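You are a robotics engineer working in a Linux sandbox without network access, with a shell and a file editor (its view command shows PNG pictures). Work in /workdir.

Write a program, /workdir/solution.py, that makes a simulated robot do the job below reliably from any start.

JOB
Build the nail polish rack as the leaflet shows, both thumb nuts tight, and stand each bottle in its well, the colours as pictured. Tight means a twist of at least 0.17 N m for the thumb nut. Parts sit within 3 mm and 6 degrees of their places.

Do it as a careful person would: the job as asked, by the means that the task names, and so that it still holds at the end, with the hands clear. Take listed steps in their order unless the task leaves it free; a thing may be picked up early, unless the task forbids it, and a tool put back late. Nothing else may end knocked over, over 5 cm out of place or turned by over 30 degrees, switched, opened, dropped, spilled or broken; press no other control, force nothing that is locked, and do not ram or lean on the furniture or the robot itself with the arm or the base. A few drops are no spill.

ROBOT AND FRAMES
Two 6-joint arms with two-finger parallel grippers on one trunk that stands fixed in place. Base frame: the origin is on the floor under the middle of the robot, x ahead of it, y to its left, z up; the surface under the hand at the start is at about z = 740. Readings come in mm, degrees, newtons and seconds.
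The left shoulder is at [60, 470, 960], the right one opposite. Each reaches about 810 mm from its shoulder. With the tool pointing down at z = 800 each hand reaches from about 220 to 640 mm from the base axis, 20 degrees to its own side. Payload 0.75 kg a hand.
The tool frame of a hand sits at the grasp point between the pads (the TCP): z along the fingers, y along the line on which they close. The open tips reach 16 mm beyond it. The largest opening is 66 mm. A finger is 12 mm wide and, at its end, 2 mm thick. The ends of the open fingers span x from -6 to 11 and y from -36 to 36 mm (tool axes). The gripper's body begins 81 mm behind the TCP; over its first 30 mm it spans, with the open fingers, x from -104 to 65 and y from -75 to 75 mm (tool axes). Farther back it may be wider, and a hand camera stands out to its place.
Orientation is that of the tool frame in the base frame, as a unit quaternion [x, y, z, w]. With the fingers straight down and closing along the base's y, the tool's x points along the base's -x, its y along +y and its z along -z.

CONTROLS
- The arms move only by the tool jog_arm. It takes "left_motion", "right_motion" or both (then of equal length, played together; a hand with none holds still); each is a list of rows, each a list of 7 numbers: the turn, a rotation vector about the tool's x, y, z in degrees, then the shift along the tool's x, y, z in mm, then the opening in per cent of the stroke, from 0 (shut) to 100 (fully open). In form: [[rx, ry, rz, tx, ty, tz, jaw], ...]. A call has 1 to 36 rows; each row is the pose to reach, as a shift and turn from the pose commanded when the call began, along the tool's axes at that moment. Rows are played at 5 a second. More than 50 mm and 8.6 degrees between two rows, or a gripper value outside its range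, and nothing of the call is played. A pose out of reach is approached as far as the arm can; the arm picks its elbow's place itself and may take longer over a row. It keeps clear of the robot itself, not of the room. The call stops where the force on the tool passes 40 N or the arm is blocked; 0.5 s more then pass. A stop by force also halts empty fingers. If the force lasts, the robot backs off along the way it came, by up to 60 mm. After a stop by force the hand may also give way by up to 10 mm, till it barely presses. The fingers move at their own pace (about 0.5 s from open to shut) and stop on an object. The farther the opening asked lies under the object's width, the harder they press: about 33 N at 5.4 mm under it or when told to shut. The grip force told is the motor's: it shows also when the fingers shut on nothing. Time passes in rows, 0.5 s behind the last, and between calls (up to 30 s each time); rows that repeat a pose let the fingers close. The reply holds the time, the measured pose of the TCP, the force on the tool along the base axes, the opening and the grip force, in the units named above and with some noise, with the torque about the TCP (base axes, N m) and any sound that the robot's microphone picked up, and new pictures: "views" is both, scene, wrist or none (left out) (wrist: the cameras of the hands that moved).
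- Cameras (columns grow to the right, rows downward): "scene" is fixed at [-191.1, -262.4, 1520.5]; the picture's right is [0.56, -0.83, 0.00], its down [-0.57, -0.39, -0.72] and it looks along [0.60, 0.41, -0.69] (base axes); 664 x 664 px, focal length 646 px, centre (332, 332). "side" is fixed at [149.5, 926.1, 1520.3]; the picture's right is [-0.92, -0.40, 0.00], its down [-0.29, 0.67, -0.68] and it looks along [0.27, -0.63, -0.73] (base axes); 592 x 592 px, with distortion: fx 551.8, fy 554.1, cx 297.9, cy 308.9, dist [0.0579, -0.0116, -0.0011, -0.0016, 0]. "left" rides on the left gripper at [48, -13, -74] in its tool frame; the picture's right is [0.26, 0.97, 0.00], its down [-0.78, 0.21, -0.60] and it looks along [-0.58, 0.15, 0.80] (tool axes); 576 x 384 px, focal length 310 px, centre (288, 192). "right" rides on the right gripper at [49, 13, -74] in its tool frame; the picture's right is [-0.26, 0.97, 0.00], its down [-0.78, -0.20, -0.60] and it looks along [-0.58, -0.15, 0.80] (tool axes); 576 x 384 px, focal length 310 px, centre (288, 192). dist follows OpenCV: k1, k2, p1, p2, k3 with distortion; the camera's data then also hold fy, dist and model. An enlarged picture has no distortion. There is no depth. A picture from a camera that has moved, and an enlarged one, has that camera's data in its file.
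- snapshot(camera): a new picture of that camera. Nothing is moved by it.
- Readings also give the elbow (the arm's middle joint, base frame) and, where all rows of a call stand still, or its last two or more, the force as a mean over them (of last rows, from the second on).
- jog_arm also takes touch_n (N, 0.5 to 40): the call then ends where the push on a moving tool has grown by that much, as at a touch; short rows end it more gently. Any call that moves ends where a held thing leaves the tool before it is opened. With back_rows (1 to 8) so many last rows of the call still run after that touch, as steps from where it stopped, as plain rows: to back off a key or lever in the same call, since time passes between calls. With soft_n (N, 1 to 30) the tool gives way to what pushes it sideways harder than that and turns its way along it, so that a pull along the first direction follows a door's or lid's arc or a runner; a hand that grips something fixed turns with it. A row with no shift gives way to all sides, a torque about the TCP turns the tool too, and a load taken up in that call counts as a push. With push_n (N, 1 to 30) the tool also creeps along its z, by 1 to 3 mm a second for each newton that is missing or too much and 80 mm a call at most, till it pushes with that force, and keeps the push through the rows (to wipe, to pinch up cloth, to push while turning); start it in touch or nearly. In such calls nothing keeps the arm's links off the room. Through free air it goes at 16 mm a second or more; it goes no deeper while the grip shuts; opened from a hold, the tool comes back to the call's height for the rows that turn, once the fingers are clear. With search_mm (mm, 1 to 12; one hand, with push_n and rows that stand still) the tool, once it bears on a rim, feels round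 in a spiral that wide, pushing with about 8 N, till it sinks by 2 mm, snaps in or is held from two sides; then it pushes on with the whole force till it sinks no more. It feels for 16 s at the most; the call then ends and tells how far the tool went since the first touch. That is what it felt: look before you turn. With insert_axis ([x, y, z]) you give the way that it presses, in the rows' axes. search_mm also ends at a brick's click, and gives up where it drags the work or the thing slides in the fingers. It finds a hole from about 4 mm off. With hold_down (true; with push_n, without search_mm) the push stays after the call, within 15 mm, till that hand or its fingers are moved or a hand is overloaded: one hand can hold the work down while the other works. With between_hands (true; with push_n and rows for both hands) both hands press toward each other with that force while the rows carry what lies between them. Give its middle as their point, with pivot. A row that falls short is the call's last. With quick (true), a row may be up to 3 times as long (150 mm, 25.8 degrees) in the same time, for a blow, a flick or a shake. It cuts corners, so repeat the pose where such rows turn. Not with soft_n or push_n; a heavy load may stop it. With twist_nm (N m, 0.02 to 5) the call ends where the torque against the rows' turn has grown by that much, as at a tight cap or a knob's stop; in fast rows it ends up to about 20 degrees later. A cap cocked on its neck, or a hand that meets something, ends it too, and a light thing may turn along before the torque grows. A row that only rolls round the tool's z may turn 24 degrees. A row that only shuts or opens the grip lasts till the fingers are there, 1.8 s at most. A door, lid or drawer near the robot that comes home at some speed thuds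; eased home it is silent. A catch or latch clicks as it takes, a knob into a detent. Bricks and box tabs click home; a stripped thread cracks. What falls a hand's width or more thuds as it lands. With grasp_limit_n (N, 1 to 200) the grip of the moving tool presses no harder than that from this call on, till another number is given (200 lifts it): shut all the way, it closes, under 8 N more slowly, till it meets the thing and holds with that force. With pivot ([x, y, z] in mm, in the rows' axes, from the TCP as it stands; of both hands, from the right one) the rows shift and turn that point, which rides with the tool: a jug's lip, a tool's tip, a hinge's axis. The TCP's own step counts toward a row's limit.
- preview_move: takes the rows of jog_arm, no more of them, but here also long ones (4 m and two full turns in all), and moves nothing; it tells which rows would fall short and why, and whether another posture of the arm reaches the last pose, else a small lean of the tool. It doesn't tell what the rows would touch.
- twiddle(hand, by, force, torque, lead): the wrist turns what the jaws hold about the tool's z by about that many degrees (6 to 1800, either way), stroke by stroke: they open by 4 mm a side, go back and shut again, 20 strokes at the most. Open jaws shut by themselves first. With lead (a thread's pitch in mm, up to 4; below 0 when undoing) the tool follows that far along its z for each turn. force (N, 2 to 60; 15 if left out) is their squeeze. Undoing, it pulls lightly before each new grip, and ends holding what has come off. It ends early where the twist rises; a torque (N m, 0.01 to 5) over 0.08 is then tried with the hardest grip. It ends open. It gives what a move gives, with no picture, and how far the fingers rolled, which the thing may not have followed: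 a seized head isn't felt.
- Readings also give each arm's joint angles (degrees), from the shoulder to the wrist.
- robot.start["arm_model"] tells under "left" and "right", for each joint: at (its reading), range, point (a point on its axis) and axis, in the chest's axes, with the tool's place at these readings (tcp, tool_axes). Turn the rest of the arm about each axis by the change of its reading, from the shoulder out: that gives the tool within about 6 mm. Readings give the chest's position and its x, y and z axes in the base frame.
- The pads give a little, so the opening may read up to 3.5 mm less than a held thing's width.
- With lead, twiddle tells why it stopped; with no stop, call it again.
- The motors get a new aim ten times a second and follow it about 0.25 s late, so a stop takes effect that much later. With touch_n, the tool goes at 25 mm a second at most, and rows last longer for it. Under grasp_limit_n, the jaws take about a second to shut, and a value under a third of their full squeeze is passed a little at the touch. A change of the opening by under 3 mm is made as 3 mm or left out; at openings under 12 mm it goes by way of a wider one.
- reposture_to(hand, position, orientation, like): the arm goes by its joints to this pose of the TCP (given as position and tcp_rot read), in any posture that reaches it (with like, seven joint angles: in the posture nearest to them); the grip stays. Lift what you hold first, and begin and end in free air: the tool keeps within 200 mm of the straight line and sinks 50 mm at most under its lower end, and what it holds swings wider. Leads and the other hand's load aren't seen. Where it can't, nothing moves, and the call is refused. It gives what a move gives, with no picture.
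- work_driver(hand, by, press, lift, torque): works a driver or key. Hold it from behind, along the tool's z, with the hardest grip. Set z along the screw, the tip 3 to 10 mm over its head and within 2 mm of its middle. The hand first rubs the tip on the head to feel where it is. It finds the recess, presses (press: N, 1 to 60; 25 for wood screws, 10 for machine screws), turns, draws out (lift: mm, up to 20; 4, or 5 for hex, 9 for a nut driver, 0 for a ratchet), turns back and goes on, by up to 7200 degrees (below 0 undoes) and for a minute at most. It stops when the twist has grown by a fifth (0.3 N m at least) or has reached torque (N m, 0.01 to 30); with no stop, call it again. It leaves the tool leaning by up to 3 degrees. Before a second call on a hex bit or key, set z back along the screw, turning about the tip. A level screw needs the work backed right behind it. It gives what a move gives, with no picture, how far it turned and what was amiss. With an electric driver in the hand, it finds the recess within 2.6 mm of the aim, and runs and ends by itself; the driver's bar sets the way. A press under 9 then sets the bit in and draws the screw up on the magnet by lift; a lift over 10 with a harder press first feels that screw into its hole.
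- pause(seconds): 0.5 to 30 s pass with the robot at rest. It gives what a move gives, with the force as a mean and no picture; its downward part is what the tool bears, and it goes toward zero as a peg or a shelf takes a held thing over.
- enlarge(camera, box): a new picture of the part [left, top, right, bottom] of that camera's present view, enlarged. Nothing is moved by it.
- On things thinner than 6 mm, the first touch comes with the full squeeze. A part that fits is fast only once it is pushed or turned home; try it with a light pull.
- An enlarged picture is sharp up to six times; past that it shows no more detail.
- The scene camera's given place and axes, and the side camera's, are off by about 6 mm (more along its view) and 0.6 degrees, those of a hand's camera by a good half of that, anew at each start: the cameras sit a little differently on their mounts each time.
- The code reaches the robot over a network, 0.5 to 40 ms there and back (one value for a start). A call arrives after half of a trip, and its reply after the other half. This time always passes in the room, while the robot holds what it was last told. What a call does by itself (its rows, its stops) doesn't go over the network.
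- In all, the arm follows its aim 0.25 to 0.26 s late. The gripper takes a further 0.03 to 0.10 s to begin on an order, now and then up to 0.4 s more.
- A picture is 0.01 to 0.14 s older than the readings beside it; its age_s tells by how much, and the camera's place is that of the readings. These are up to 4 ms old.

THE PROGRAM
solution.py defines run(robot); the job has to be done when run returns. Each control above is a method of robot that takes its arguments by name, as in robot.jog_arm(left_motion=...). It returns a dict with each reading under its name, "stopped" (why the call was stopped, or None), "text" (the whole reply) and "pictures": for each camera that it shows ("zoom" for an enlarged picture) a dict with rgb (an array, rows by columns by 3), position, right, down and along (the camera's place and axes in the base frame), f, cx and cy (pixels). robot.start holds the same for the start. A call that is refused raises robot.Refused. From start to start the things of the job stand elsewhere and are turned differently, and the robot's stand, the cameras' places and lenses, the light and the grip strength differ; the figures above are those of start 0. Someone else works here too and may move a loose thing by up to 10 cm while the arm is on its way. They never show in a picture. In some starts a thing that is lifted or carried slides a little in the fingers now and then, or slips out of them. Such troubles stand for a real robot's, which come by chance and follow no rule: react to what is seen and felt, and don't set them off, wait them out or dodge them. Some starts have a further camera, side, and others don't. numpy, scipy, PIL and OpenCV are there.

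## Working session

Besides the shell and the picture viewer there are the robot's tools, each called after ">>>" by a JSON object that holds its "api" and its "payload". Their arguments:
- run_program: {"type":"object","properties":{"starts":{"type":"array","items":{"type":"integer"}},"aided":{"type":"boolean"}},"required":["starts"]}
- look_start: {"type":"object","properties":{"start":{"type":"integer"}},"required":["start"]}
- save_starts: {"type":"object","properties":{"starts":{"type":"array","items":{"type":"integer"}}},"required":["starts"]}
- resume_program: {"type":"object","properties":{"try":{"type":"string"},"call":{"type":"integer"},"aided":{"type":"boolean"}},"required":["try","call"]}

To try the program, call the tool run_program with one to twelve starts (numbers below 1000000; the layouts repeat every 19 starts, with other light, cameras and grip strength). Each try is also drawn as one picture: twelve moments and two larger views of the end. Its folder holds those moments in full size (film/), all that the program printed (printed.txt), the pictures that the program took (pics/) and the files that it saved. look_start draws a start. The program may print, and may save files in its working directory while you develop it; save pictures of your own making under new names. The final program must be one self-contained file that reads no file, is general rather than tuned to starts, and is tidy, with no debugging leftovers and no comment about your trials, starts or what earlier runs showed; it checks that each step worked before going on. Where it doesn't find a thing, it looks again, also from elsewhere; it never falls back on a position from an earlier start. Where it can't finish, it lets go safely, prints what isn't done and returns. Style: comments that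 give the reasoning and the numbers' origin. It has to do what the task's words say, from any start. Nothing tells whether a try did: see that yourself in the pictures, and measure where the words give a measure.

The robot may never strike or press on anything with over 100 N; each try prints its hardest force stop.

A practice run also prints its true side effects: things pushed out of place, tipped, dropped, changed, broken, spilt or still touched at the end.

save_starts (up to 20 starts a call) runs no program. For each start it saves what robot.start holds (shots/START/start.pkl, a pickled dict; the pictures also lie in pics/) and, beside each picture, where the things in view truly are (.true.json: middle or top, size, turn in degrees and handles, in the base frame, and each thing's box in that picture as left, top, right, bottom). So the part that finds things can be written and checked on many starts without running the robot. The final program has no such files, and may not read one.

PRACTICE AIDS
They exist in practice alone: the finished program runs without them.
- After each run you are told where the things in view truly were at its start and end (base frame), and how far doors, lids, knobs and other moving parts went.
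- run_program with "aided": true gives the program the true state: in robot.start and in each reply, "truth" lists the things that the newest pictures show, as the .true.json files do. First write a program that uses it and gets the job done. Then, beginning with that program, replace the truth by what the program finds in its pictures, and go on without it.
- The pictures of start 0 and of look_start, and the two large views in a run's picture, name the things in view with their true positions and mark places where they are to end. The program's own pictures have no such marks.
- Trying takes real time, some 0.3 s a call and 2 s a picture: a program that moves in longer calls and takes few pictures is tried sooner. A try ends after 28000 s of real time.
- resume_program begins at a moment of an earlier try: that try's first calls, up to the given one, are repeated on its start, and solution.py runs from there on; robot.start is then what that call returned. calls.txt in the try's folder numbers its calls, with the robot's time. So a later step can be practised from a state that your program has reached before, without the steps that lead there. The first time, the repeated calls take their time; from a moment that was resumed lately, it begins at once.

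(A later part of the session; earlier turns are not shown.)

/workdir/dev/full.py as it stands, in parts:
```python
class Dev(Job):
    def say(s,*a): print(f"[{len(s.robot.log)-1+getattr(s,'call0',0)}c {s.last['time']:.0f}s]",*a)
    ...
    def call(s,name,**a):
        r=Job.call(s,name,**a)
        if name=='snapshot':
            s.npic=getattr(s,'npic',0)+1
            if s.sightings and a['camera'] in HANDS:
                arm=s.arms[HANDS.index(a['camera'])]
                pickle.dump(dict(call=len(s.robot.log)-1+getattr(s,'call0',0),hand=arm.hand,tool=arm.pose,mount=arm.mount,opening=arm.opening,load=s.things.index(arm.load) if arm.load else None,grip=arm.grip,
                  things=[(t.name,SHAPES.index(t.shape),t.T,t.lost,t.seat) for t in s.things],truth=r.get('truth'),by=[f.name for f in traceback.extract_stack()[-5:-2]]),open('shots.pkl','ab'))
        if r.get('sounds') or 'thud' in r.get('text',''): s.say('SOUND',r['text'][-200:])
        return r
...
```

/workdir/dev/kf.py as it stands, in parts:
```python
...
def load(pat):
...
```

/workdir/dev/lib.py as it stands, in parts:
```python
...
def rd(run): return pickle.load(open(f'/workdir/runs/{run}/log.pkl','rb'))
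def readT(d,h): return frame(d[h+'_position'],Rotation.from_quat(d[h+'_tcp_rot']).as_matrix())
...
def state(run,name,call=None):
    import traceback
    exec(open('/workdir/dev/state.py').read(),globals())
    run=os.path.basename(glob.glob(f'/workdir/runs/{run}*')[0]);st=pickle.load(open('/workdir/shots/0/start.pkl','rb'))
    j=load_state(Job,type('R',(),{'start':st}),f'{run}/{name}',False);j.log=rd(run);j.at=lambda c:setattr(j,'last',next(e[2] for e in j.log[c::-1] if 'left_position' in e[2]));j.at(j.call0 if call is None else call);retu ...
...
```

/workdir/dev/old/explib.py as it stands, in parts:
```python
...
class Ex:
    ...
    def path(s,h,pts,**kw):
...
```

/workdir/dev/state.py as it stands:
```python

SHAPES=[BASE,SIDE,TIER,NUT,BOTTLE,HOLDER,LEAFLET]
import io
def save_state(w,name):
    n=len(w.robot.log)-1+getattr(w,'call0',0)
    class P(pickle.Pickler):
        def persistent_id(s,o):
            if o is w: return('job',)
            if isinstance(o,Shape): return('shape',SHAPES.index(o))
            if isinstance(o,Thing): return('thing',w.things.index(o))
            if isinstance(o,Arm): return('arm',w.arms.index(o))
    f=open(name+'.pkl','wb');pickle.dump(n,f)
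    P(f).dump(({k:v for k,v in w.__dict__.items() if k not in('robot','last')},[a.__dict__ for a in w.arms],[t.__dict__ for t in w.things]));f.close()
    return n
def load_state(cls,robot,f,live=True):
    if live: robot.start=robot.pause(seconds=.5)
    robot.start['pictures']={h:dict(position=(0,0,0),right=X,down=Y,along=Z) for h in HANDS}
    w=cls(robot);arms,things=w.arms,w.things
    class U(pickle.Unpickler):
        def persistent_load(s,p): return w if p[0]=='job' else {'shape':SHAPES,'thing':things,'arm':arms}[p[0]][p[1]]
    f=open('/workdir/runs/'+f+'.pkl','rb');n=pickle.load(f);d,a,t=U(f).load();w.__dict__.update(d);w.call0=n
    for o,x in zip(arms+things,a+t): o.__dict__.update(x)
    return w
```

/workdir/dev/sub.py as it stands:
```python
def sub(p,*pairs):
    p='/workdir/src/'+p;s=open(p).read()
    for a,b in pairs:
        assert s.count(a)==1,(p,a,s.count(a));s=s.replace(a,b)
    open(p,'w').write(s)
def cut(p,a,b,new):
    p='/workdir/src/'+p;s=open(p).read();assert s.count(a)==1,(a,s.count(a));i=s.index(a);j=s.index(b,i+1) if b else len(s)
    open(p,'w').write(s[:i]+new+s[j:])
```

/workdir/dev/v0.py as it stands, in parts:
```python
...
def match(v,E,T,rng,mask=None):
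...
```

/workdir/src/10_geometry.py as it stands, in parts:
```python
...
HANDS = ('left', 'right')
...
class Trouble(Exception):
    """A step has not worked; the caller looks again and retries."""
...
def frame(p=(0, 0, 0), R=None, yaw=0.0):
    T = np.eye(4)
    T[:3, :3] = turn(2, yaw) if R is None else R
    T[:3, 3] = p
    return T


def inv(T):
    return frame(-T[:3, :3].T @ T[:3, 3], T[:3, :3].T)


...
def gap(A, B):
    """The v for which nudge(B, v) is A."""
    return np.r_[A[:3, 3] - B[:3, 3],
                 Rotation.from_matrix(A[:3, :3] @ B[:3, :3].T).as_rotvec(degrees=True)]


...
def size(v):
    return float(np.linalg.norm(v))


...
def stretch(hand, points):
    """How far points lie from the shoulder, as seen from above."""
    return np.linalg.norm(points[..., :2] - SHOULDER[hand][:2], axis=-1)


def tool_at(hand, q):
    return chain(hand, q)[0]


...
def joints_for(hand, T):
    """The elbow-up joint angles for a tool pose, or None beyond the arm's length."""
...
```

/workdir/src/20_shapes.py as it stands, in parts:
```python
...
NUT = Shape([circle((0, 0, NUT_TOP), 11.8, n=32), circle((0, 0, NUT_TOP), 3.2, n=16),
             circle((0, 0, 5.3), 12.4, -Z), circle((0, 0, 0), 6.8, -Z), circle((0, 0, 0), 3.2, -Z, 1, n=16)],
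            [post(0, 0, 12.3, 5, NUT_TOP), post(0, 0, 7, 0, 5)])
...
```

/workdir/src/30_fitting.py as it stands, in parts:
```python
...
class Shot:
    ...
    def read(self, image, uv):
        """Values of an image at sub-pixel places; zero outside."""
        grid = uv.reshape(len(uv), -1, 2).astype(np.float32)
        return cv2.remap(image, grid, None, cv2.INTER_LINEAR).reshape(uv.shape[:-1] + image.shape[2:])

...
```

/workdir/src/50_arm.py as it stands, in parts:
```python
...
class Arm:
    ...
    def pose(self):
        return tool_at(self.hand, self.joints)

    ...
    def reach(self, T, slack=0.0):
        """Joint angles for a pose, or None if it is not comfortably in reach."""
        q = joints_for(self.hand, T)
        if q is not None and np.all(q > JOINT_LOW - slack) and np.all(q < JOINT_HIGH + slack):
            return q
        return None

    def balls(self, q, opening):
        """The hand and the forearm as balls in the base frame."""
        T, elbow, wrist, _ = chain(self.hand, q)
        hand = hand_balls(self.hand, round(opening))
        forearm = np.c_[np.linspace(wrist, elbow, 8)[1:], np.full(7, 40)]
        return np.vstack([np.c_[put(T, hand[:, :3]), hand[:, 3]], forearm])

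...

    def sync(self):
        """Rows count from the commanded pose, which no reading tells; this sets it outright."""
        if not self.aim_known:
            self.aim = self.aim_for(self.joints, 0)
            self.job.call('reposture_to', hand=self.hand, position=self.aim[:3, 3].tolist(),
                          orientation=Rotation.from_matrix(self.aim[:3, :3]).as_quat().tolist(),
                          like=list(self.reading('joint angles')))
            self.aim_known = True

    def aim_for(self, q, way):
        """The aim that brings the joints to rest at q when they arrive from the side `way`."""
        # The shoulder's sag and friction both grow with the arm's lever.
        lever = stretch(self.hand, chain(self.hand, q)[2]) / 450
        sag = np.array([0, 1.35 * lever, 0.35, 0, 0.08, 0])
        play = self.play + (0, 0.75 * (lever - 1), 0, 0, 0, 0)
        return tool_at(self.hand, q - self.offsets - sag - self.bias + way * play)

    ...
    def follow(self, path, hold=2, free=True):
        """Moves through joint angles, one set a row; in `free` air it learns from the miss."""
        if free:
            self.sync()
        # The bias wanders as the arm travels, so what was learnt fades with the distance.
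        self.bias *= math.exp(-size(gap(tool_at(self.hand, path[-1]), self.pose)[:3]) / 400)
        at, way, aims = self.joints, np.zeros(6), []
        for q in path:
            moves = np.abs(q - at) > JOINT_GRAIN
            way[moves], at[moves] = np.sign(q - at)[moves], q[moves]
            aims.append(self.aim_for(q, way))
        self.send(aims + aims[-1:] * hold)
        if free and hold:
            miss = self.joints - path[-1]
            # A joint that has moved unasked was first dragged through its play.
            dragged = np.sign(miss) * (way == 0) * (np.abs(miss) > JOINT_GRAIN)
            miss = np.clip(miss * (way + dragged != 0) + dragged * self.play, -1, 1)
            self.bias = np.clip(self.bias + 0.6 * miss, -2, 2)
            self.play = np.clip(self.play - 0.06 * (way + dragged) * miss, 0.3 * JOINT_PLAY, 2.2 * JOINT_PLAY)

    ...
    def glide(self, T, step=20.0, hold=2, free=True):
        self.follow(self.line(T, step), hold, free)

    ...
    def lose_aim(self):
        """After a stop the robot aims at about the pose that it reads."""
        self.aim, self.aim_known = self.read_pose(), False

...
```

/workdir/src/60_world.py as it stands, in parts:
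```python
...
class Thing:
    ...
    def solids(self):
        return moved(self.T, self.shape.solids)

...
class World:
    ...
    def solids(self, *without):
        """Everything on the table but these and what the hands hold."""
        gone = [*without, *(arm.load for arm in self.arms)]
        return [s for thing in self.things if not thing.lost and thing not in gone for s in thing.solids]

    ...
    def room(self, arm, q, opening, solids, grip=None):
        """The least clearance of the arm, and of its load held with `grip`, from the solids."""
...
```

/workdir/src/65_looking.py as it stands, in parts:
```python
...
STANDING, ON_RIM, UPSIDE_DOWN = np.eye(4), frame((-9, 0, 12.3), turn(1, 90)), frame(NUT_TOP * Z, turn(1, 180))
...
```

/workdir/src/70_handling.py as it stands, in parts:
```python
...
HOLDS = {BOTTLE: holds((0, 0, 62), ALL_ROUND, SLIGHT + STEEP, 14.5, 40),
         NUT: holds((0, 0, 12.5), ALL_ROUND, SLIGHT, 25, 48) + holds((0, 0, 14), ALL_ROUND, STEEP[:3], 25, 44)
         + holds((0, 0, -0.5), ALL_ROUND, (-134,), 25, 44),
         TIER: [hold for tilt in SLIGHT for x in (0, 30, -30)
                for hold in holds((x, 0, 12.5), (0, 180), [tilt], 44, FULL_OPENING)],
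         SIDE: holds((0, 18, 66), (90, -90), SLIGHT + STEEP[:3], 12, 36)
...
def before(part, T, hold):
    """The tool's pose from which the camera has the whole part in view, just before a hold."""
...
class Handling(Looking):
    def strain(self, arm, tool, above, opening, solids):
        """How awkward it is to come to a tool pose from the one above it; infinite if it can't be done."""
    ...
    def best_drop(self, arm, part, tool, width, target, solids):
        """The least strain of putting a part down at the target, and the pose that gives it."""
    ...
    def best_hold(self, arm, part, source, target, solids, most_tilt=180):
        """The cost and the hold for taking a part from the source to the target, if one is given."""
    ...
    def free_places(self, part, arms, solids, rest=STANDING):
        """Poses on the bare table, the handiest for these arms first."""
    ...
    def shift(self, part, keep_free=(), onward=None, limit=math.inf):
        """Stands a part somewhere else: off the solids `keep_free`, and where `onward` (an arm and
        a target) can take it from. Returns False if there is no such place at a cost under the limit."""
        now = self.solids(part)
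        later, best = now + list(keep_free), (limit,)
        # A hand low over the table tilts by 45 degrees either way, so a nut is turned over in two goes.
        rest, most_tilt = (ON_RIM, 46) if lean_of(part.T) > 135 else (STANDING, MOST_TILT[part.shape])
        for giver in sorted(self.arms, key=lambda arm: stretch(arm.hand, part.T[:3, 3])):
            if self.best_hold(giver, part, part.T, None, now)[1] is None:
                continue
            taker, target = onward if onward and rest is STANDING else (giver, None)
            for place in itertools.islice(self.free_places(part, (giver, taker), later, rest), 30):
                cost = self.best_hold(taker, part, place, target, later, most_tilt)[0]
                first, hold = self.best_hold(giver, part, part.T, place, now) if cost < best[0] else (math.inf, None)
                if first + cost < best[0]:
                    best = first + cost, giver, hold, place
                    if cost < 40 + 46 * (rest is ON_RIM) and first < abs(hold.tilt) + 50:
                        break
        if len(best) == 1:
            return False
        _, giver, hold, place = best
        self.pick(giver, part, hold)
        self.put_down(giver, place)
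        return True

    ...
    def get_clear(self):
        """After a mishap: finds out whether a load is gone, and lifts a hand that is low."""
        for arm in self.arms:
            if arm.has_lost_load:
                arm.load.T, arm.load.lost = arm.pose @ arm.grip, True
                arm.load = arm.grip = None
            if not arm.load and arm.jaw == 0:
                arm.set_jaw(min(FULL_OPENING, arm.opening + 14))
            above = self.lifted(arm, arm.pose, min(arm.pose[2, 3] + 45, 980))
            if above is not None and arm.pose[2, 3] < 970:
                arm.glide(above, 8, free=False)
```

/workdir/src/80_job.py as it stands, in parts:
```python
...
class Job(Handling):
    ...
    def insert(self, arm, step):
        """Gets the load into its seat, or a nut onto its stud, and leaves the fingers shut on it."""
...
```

View /tmp/m.png

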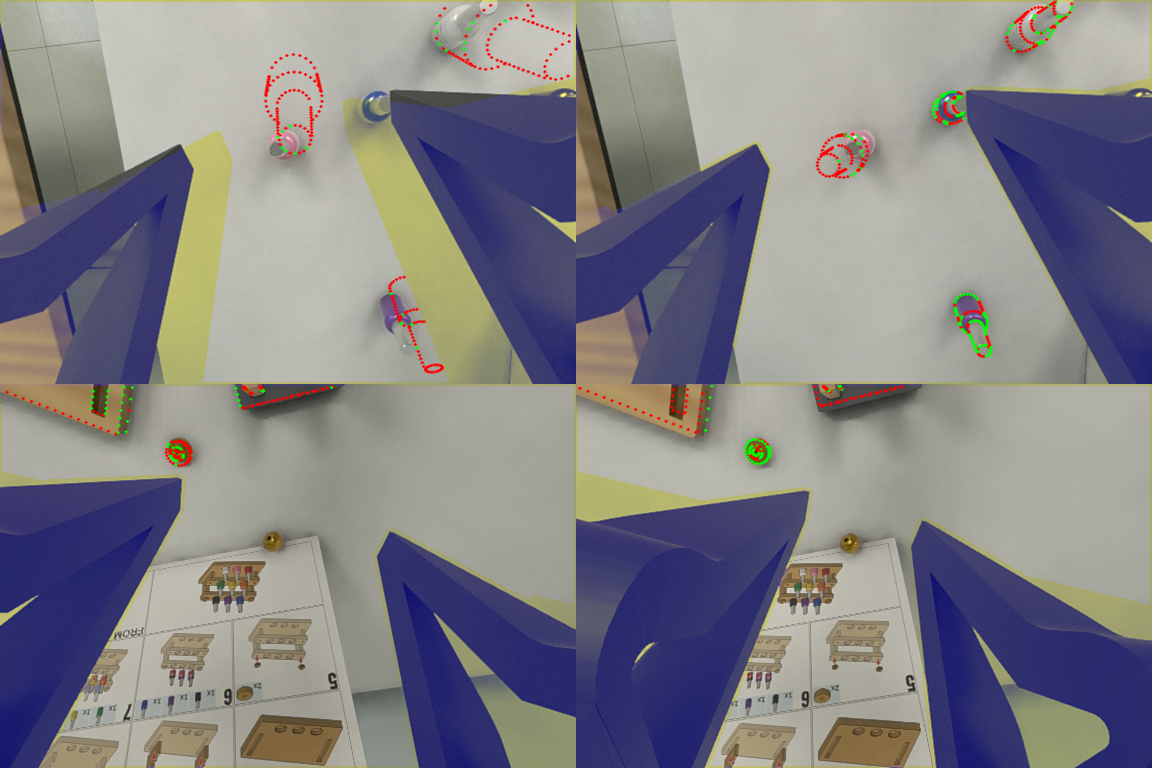

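```bash
cd /workdir; cat > /tmp/a.py <<'E'
exec(open('/workdir/dev/lib.py').read())
log=rd('032_start69')
for k in list(range(86,112))+list(range(129,139)):
    n,a,d,_=log[k]
    if 'left_position' not in d or n=='snapshot': continue
    t=[l for l in d['text'].splitlines() if not re.match(r'(left|right)[_ ]|time|chest',l)]
    print(k,n,[(x[:5],len(v)) for x,v in a.items() if 'motion' in x],d['left_position'],d['left_joint angles'],d['stopped'],str(t)[:260])
E
python3 /tmp/a.py
```

```text
86 jog_arm [('left_', 7)] [558.4, 249.5, 805.7] [23.7, 47.6, 0.0, 64.6, 0.4, 66.3, -7.6] None []
88 jog_arm [('left_', 3)] [566.5, 243.6, 773.0] [23.9, 52.8, 0.0, 61.1, 0.5, 64.6, -7.7] None []
89 jog_arm [('left_', 5)] [568.5, 242.6, 758.7] [23.9, 54.7, 0.0, 60.3, 0.5, 63.4, -7.8] None []
90 jog_arm [('left_', 2)] [568.7, 242.7, 758.5] [23.9, 54.7, 0.0, 60.3, 0.5, 63.3, -7.8] None []
91 jog_arm [('left_', 4)] [569.0, 242.5, 782.5] [23.9, 52.2, 0.0, 60.3, 0.5, 65.6, -7.8] None []
92 jog_arm [('left_', 3)] [567.4, 242.9, 855.0] [23.9, 46.4, 0.0, 56.9, 0.5, 75.1, -7.8] None []
93 jog_arm [('left_', 13)] [567.4, 249.0, 855.3] [21.7, 27.5, 0.0, 104.7, 58.2, 6.1, -65.3] None []
94 jog_arm [('left_', 2)] [568.1, 249.8, 855.8] [21.7, 27.4, 0.0, 104.8, 59.4, 5.7, -66.2] None []
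95 pause [] [567.9, 250.0, 856.1] [21.7, 27.4, 0.0, 104.9, 59.4, 5.6, -66.2] None []
96 jog_arm [('left_', 7)] [574.5, 243.8, 959.6] [21.9, 19.2, 0.0, 92.8, 11.1, 28.1, -16.8] None []
100 jog_arm [('left_', 14)] [507.1, 229.2, 1006.5] [27.6, 48.5, 0.0, 24.6, 2.2, 119.4, 2.2] None []
102 jog_arm [('left_', 14)] [520.2, 222.4, 1011.0] [27.6, 51.9, 0.0, 16.6, 2.1, 120.0, 2.4] None []
104 jog_arm [('left_', 22)] [522.0, 221.4, 1011.4] [27.6, 53.4, 0.0, 13.5, 2.1, 121.1, 1.8] None []
106 jog_arm [('left_', 21)] [522.8, 225.2, 1009.3] [27.3, 52.6, 0.0, 15.5, 1.9, 120.4, 1.5] None []
108 jog_arm [('left_', 21)] [523.7, 231.8, 1008.7] [26.6, 51.9, 0.0, 17.0, 1.9, 120.2, 1.5] None []
110 jog_arm [('left_', 17)] [521.0, 237.9, 1024.6] [26.0, 49.4, 0.0, 18.7, 2.0, 120.2, 1.5] None []
111 jog_arm [('right', 17)] [521.9, 238.0, 1026.8] [26.0, 49.4, 0.0, 18.2, 2.0, 120.3, 1.5] None []
130 jog_arm [('right', 10)] [518.6, 235.3, 1024.9] [26.4, 49.4, 0.0, 18.6, 2.2, 120.5, 1.6] None []
131 jog_arm [('left_', 31)] [518.9, 230.8, 1025.8] [26.8, 49.8, 0.0, 17.5, 2.3, 120.5, 1.9] None []
133 jog_arm [('left_', 26)] [518.6, 229.8, 1028.4] [26.8, 49.3, 0.0, 17.9, 2.5, 120.1, 1.8] None []
135 jog_arm [('left_', 21)] [519.2, 229.6, 1030.2] [26.8, 49.3, 0.0, 17.5, 2.5, 120.1, 1.8] None []
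136 jog_arm [('left_', 36)] [521.2, 228.5, 1037.6] [26.8, 49.4, 0.0, 15.7, 2.5, 120.1, 1.8] None []
137 jog_arm [('left_', 9)] [473.1, 251.4, 973.5] [27.5, 33.8, 0.0, 57.9, 0.9, 102.5, 5.7] None []
138 jog_arm [('left_', 33)] [501.7, 244.5, 1032.3] [27.0, 45.8, 0.0, 24.6, 0.1, 122.1, -1.5] None []
```

```bash
cd /workdir; cat > /tmp/a.py <<'E'
exec(open('/workdir/dev/lib.py').read())
log=rd('032_start69')
print(log[100][2]['text'][:900]);print([k for k in log[100][2]])
aim=None
for k,(n,a,d,_) in enumerate(log[:112]):
    if n=='reposture_to' and a['hand']=='left': aim=frame(a['position'],Rotation.from_quat(a['orientation']).as_matrix())
    if n=='jog_arm' and 'left_motion' in a:
        rows=[aim@frame(r[3:6],Rotation.from_rotvec(r[:3],degrees=True).as_matrix()) for r in a['left_motion']];aim=rows[-1]
        if k>88: print(k,aim[:3,3],gap(readT(d,'left'),aim),joints_for('left',aim))
        if k in(96,100): print(np.array([joints_for('left',r) for r in rows]))
E
python3 /tmp/a.py
```

```text
time: 163.8
left_position: [507.1, 229.2, 1006.5]
left_tcp_rot: [0.225, 0.968, 0.012, -0.11]
left_contact_force: [-7.9, 4.8, -2.0]
left_mean force: [-6.89, 3.55, -1.98]
left_ft_torque: [-0.09, -0.13, -0.02]
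left_opening: 65.5
left_gripper_force: 0.1
left_joint angles: [27.6, 48.5, 0.0, 24.6, 2.2, 119.4, 2.2]
left_elbow: [294.0, 347.9, 1114.0]
right_position: [326.9, -547.2, 1029.9]
right_tcp_rot: [0.109, 0.994, -0.02, 0.001]
right_contact_force: [1.3, -0.1, -0.2]
right_mean force: [0.86, -0.24, -0.24]
right_ft_torque: [0.02, 0.01, -0.03]
right_opening: 65.7
right_gripper_force: 0.1
right_joint angles: [-14.5, -15.3, 0.0, 112.2, -2.2, 82.7, -1.8]
right_elbow: [39.0, -464.0, 1264.8]
left joints allow a turn about the tool's z of: [170.0, -170.0]
chest position: [-0.1, -0.0, 959.9]
chest axes: [[1.0, 0.0, 0.0], [0.0, 1.0, 0.0], [0.0, 0.0, 1.0]]
['stopped', 'text', 'time', 'left_position', 'left_tcp_rot', 'left_contact_force', 'left_mean force', 'left_ft_torque', 'left_opening', 'left_gripper_force', 'left_joint angles', 'left_elbow', 'right_position', 'right_tcp_rot', 'right_contact_force', 'right_mean force', 'right_ft_torque', 'right_opening', 'right_gripper_force', 'right_joint angles', 'right_elbow', "left joints allow a turn about the tool's z of", 'chest position', 'chest axes', 'truth', 'pics']
89 [573.17 242.22 765.47] [-4.67  0.38 -6.77  0.46  0.98 -0.08] [23.72 54.11 60.01  0.67 63.1  -7.82]
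90 [573.17 242.22 765.47] [-4.47  0.48 -6.97  0.54  0.84 -0.07] [23.72 54.11 60.01  0.67 63.1  -7.82]
91 [577.51 238.83 813.35] [ -8.51   3.67 -30.85   1.31   2.64   0.01] [23.88 49.32 59.74  0.6  66.09 -7.79]
92 [574.21 240.11 887.52] [ -6.81   2.79 -32.52   1.35   3.09  -0.  ] [23.89 43.53 56.06  0.57 75.34 -7.82]
93 [569.18 250.83 875.96] [ -1.78  -1.83 -20.66   3.07   5.93  -0.44] [  21.23   25.06  108.39  129.72    7.44 -136.61]
94 [569.18 250.83 875.96] [ -1.08  -1.03 -20.16   2.99   5.62   0.09] [  21.23   25.06  108.39  129.72    7.44 -136.61]
96 [566.35 247.07 984.89] [  8.15  -3.27 -25.29   3.26   6.13   0.24] [ 21.54  14.03  98.95  17.79  20.55 -23.62]
[[ 21.54  22.45 104.26  42.5    8.28 -49.07]
 [ 21.54  20.05 103.35  31.95  10.96 -38.34]
 [ 21.54  17.84 102.16  25.32  13.98 -31.52]
 [ 21.54  15.83 100.69  20.9   17.19 -26.91]
 [ 21.54  14.03  98.95  17.79  20.55 -23.62]
 [ 21.54  14.03  98.95  17.79  20.55 -23.62]
 [ 21.54  14.03  98.95  17.79  20.55 -23.62]]
100 [ 495.35  234.68 1004.86] [11.75 -5.48  1.64  2.37  4.15  0.06] [ 27.59  35.83  47.59   2.05 104.37   1.64]
[[ 21.6   14.81  91.01  10.86  31.67 -16.38]
 [ 21.6   13.62  88.45  10.03  35.37 -15.36]
 [ 21.6   13.62  88.45  10.03  35.37 -15.36]
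 [ 22.47  18.23  83.34   9.03  43.99 -13.23]
 [ 23.2   20.74  78.24   8.03  52.62 -11.11]
 [ 23.93  23.25  73.13   7.03  61.24  -8.98]
 [ 24.66  25.77  68.02   6.04  69.87  -6.86]
 [ 25.4   28.28  62.92   5.04  78.49  -4.73]
 [ 26.13  30.8   57.81   4.04  87.12  -2.61]
 [ 26.86  33.31  52.7    3.05  95.74  -0.48]
 [ 27.59  35.83  47.59   2.05 104.37   1.64]
 [ 27.59  35.83  47.59   2.05 104.37   1.64]
 [ 27.59  35.83  47.59   2.05 104.37   1.64]
 [ 27.59  35.83  47.59   2.05 104.37   1.64]]
102 [ 468.65  158.59 1026.46] [ 51.55  63.81 -15.46   3.66  10.7  -45.19] [37.02 29.17 54.59  0.73 91.26 56.08]
104 [488.2  113.88 838.22] [ 33.8  107.52 173.18  -0.31   1.71  13.37] [39.61 56.3  41.41  0.39 88.9  -0.38]
106 [482.06 118.41 830.49] [ 40.74 106.79 178.81  -0.48   1.67  14.26] [39.77 54.88 45.72  0.06 86.64 -0.96]
108 [480.78 117.75 825.88] [ 42.92 114.05 182.82  -0.49   2.07  15.43] [39.97 55.39 45.64 -0.1  86.57 -1.22]
110 [ 337.8   539.33 1035.91] [ 183.2  -301.43  -11.31   -0.51   12.37  -37.62] [-13.92 -15.93 111.58  -0.13  80.66  -1.54]
```

```bash
cd /workdir; cat > /tmp/a.py <<'E'
exec(open('/workdir/dev/lib.py').read())
j=state('032_start69','d_3');p=j.parts[4];print(p.T,[ (t.name,t.T[:2,3]) for t in j.things[:9]])
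now=j.solids(p)
for arm in j.arms:
    print(arm.hand,stretch(arm.hand,p.T[:3,3]))
    for h in HOLDS[NUT]:
        if h.tilt==-134:
            T=p.T@h.tool;q=joints_for(arm.hand,T);B=before(p,p.T,h);qb=joints_for(arm.hand,B)
            if q is not None and qb is not None:
                b=arm.balls(q,44);print(T[:3,3],T[:3,2],q.round(),qb.round(),arm.reach(T) is not None,round((b[:,2]-1.3*b[:,3]).min()-740,1),round(j.room(arm,q,44,now)),j.strain(arm,T,B,44,now))
    c,h=j.best_hold(arm,p,p.T,None,now);print(c,h and h.tilt)
    if h:
        for place in itertools.islice(j.free_places(p,(arm,arm),now,ON_RIM),30):
            a=j.best_hold(arm,p,place,None,now,46);b=j.best_hold(arm,p,p.T,place,now);print(place[:2,3],place[:3,2],a[0],b[0])
E
python3 /tmp/a.py
```

```text
[[ -1.     0.     0.   498.92]
 [  0.     1.    -0.   129.41]
 [ -0.     0.    -1.   753.  ]
 [  0.     0.     0.     1.  ]] [('base', array([342.14,  22.85])), ('holder', array([407.65, 255.94])), ('leaflet', array([623.54,  64.49])), ('side', array([406.23, 288.91])), ('side', array([409.08, 222.97])), ('tier', array([296.25, 363.12])), ('tier', array([345.98, 508.53])), ('thumb nut', array([498.92, 129.41])), ('thumb nut', array([ 686.39, -593.82]))]
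left 555.564372071418
[493.88 129.41 758.36] [ 0.72 -0.   -0.69] [ 50.  45.  95. -81.  34. 119.] [ 54.  39. 103. -79.  36. 120.] True 1.4 0 inf
[494.06 130.71 758.36] [ 0.69 -0.19 -0.69] [  46.   43.  102. -105.   22.  128.] [  49.   35.  112. -104.   24.  131.] True 1.4 -8 inf
[494.56 131.93 758.36] [ 0.62 -0.36 -0.69] [  41.   41.  105. -147.   14.  155.] [  42.   33.  116. -148.   16.  158.] True 1.4 -19 inf
[495.36 132.97 758.36] [ 0.51 -0.51 -0.69] [  35.   41.  105.  149.   14. -157.] [  34.   33.  117.  150.   16. -159.] True 1.4 -15 inf
[496.4  133.77 758.36] [ 0.36 -0.62 -0.69] [  30.   43.  102.  106.   22. -129.] [  27.   35.  112.  106.   24. -132.] True 1.4 -21 inf
[497.62 134.27 758.36] [ 0.19 -0.69 -0.69] [  26.   45.   95.   82.   33. -119.] [  22.   39.  103.   80.   35. -121.] True 1.4 -9 inf
[498.92 134.45 758.36] [-0.   -0.72 -0.69] [  24.   50.   85.   66.   46. -116.] [  19.   44.   91.   63.   49. -117.] True 1.4 -13 inf
[500.22 134.27 758.36] [-0.19 -0.69 -0.69] [  22.   55.   73.   56.   60. -116.] [  18.   51.   75.   52.   63. -116.] True 1.4 -12 inf
[501.44 133.77 758.36] [-0.36 -0.62 -0.69] [  22.   63.   57.   48.   75. -117.] [  18.   61.   54.   45.   80. -116.] True 1.4 6 30.94439419900653
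[495.36 125.85 758.36] [ 0.51  0.51 -0.69] [ 53.  63.  56. -47.  76. 117.] [ 58.  62.  53. -44.  81. 116.] True 1.4 1 inf
[494.56 126.89 758.36] [ 0.62  0.36 -0.69] [ 53.  55.  72. -55.  60. 116.] [ 58.  52.  74. -52.  64. 116.] True 1.4 1 inf
[494.06 128.11 758.36] [ 0.69  0.19 -0.69] [ 52.  50.  85. -66.  47. 116.] [ 57.  44.  90. -63.  49. 117.] True 1.4 0 inf
164.94439419900652 -134
[460. 146.] [0. 1. 0.] inf inf
[462.   157.79] [-0.5  -0.87  0.  ] inf inf
[464.5  144.71] [-0.5   0.87  0.  ] inf inf
[457.5 161.5] [-0. -1.  0.] inf inf
[453.   144.71] [0.5  0.87 0.  ] inf inf
[465.29 154.5 ] [-0.87 -0.5   0.  ] inf inf
[529. 250.] [-1.  0.  0.] inf inf
[516.  262.5] [1. 0. 0.] inf inf
[532.79 258.  ] [-0.87  0.5   0.  ] inf inf
[532.79 267.  ] [-0.87 -0.5   0.  ] inf inf
[519.71 263.  ] [0.87 0.5  0.  ] inf inf
[523.   259.71] [0.5  0.87 0.  ] 53.59944439935661 inf
[527.5 258.5] [0. 1. 0.] 55.5544276507066 inf
[532.   259.71] [-0.5   0.87  0.  ] inf inf
[532.   275.29] [-0.5  -0.87  0.  ] inf 172.52055595748163
[527.5 276.5] [-0. -1.  0.] inf 174.45637041107588
[523.   275.29] [ 0.5  -0.87  0.  ] inf inf
[519.71 272.  ] [ 0.87 -0.5   0.  ] inf inf
[449.71 145.5 ] [0.87 0.5  0.  ] inf inf
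[529. 280.] [-1.  0.  0.] inf inf
[465.29 148.  ] [-0.87  0.5   0.  ] inf inf
[449.71 157.  ] [ 0.87 -0.5   0.  ] inf inf
[453.   160.29] [ 0.5  -0.87  0.  ] inf inf
[448.5 152.5] [1. 0. 0.] inf inf
[466.5 152.5] [-1.  0.  0.] inf inf
[513.5 292.5] [1. 0. 0.] inf inf
[530.29 288.  ] [-0.87  0.5   0.  ] inf inf
[530.29 297.  ] [-0.87 -0.5   0.  ] inf inf
[517.21 293.  ] [0.87 0.5  0.  ] inf inf
[520.5  289.71] [0.5  0.87 0.  ] 53.28218341490742 inf
right 742.9291477938428
[496.4  125.05 758.36] [ 0.36  0.62 -0.69] [ 52.  76.  29.  11.  30. -15.] [ 52.  59.  59.  19.  18. -24.] False 1.4 1 inf
[495.36 125.85 758.36] [ 0.51  0.51 -0.69] [ 56.  77.  28. -15.  31.  21.] [ 57.  59.  58. -26.  20.  33.] False 1.4 1 inf
inf None
```

```bash
cd /workdir; cat > /tmp/a.py <<'E'
exec(open('/workdir/dev/lib.py').read())
for run in sorted(glob.glob('/workdir/runs/031*')):
    log=rd(os.path.basename(run));aim={h:None for h in HANDS};out=[]
    for k,(n,a,d,_) in enumerate(log):
        if n=='reposture_to': aim[a['hand']]=frame(a['position'],Rotation.from_quat(a['orientation']).as_matrix())
        for h in HANDS:
            if n=='jog_arm' and h+'_motion' in a and aim[h] is not None:
                M=a[h+'_motion'];r=M[-1];aim[h]=aim[h]@frame(r[3:6],Rotation.from_rotvec(r[:3],degrees=True).as_matrix())
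                if d['stopped']: aim[h]=None;continue
                if len(M)>6 and np.allclose(M[-1],M[-3]):
                    g=gap(readT(d,h),aim[h]);out.append((size(g[:3]),size(g[3:]),k))
    o=np.array(out);print(run[-2:],len(o),np.percentile(o[:,0],[50,90,100]),np.percentile(o[:,1],[50,90,100]),o[o[:,0].argmax(),2])
E
python3 /tmp/a.py
```

```text
58 105 [ 5.41 26.09 38.1 ] [0.72 3.08 3.72] 419.0
62 91 [ 6.16 29.63 43.2 ] [0.77 3.47 4.15] 400.0
64 80 [ 5.65 19.8  31.29] [0.73 2.62 3.44] 137.0
65 146 [ 5.81 22.59 38.31] [1.01 2.86 3.93] 509.0
67 172 [ 8.51 25.65 43.15] [0.78 3.06 3.98] 963.0
69 106 [ 5.83 31.04 38.01] [0.84 3.34 3.74] 498.0
71 187 [ 7.6  22.59 39.47] [1.   2.63 3.8 ] 453.0
75 83 [ 6.19 25.93 30.75] [0.88 3.21 3.66] 385.0
```

```bash
cd /workdir; python3 - <<'E'
exec(open('dev/sub.py').read())
cut('50_arm.py','    def sync(self):','    def aim_for(','''    def reposture(self, q):
        """Goes to the joint angles q by the robot's own way, which sets the commanded pose outright."""
        aim = self.aim_for(q, 0)
        self.job.call('reposture_to', hand=self.hand, position=aim[:3, 3].tolist(),
                      orientation=Rotation.from_matrix(aim[:3, :3]).as_quat().tolist(),
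                      like=np.insert(q - self.offsets, 2, 0).tolist())
        self.aim, self.aim_known = aim, True

    def sync(self):
        """Rows count from the commanded pose, which no reading tells."""
        if not self.aim_known:
            self.reposture(self.joints)

''')
sub('50_arm.py',("""        if free and hold:
            miss = self.joints - path[-1]
""","""        if free and hold:
            off = gap(self.pose, tool_at(self.hand, path[-1]))
            if size(off[:3]) > 28 or size(off[3:]) > 5:  # twice what friction can do
                self.lose_aim()
                raise Trouble(f'the {self.hand} arm has not got to where it was sent')
            miss = self.joints - path[-1]
"""))
sub('70_handling.py',("""            if above is not None and arm.pose[2, 3] < 970:
                arm.glide(above, 8, free=False)
""","""            if above is not None and arm.reach(arm.pose, slack=5) is None:
                arm.reposture(joints_for(arm.hand, above))  # no straight way leads out of a cramped posture
            elif above is not None and arm.pose[2, 3] < 970:
                arm.glide(above, 8, free=False)
"""),("self.free_places(part, (giver, taker), later, rest), 30):","self.free_places(part, (giver, taker), later, rest), 30 if rest is STANDING else 300):"))
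sub('../dev/full.py',("        if r.get('sounds') or 'thud' in r.get('text',''): s.say('SOUND',r['text'][-200:])","        for l in r.get('text','').splitlines():\n            if l.startswith('heard') and 'thud' in l: s.say(l)"))
E
cat > /tmp/a.py <<'E'
exec(open('/workdir/dev/lib.py').read());import time
j=state('032_start69','d_3');p=j.parts[4]
def pick(arm,part,hold): print('pick',arm.hand,hold.tilt);arm.load,arm.grip,arm.width=part,inv(hold.tool),hold.width
def put_down(arm,place): arm.load.T=j.best_drop(arm,arm.load,inv(arm.grip),arm.width,place,j.solids())[1];print(arm.load.T[:3,3],arm.load.T[:3,2]);arm.load=arm.grip=None
j.pick=pick;j.put_down=put_down
t=time.time();print(j.shift(p),j.shift(p),time.time()-t)
E
python3 /tmp/a.py; dev/b.sh
```

```text
pick left -134
[545.  311.  752.3] [0. 1. 0.]
pick left 46
[545.  312.5 740. ] [0. 0. 1.]
True True 4.487408876419067
```

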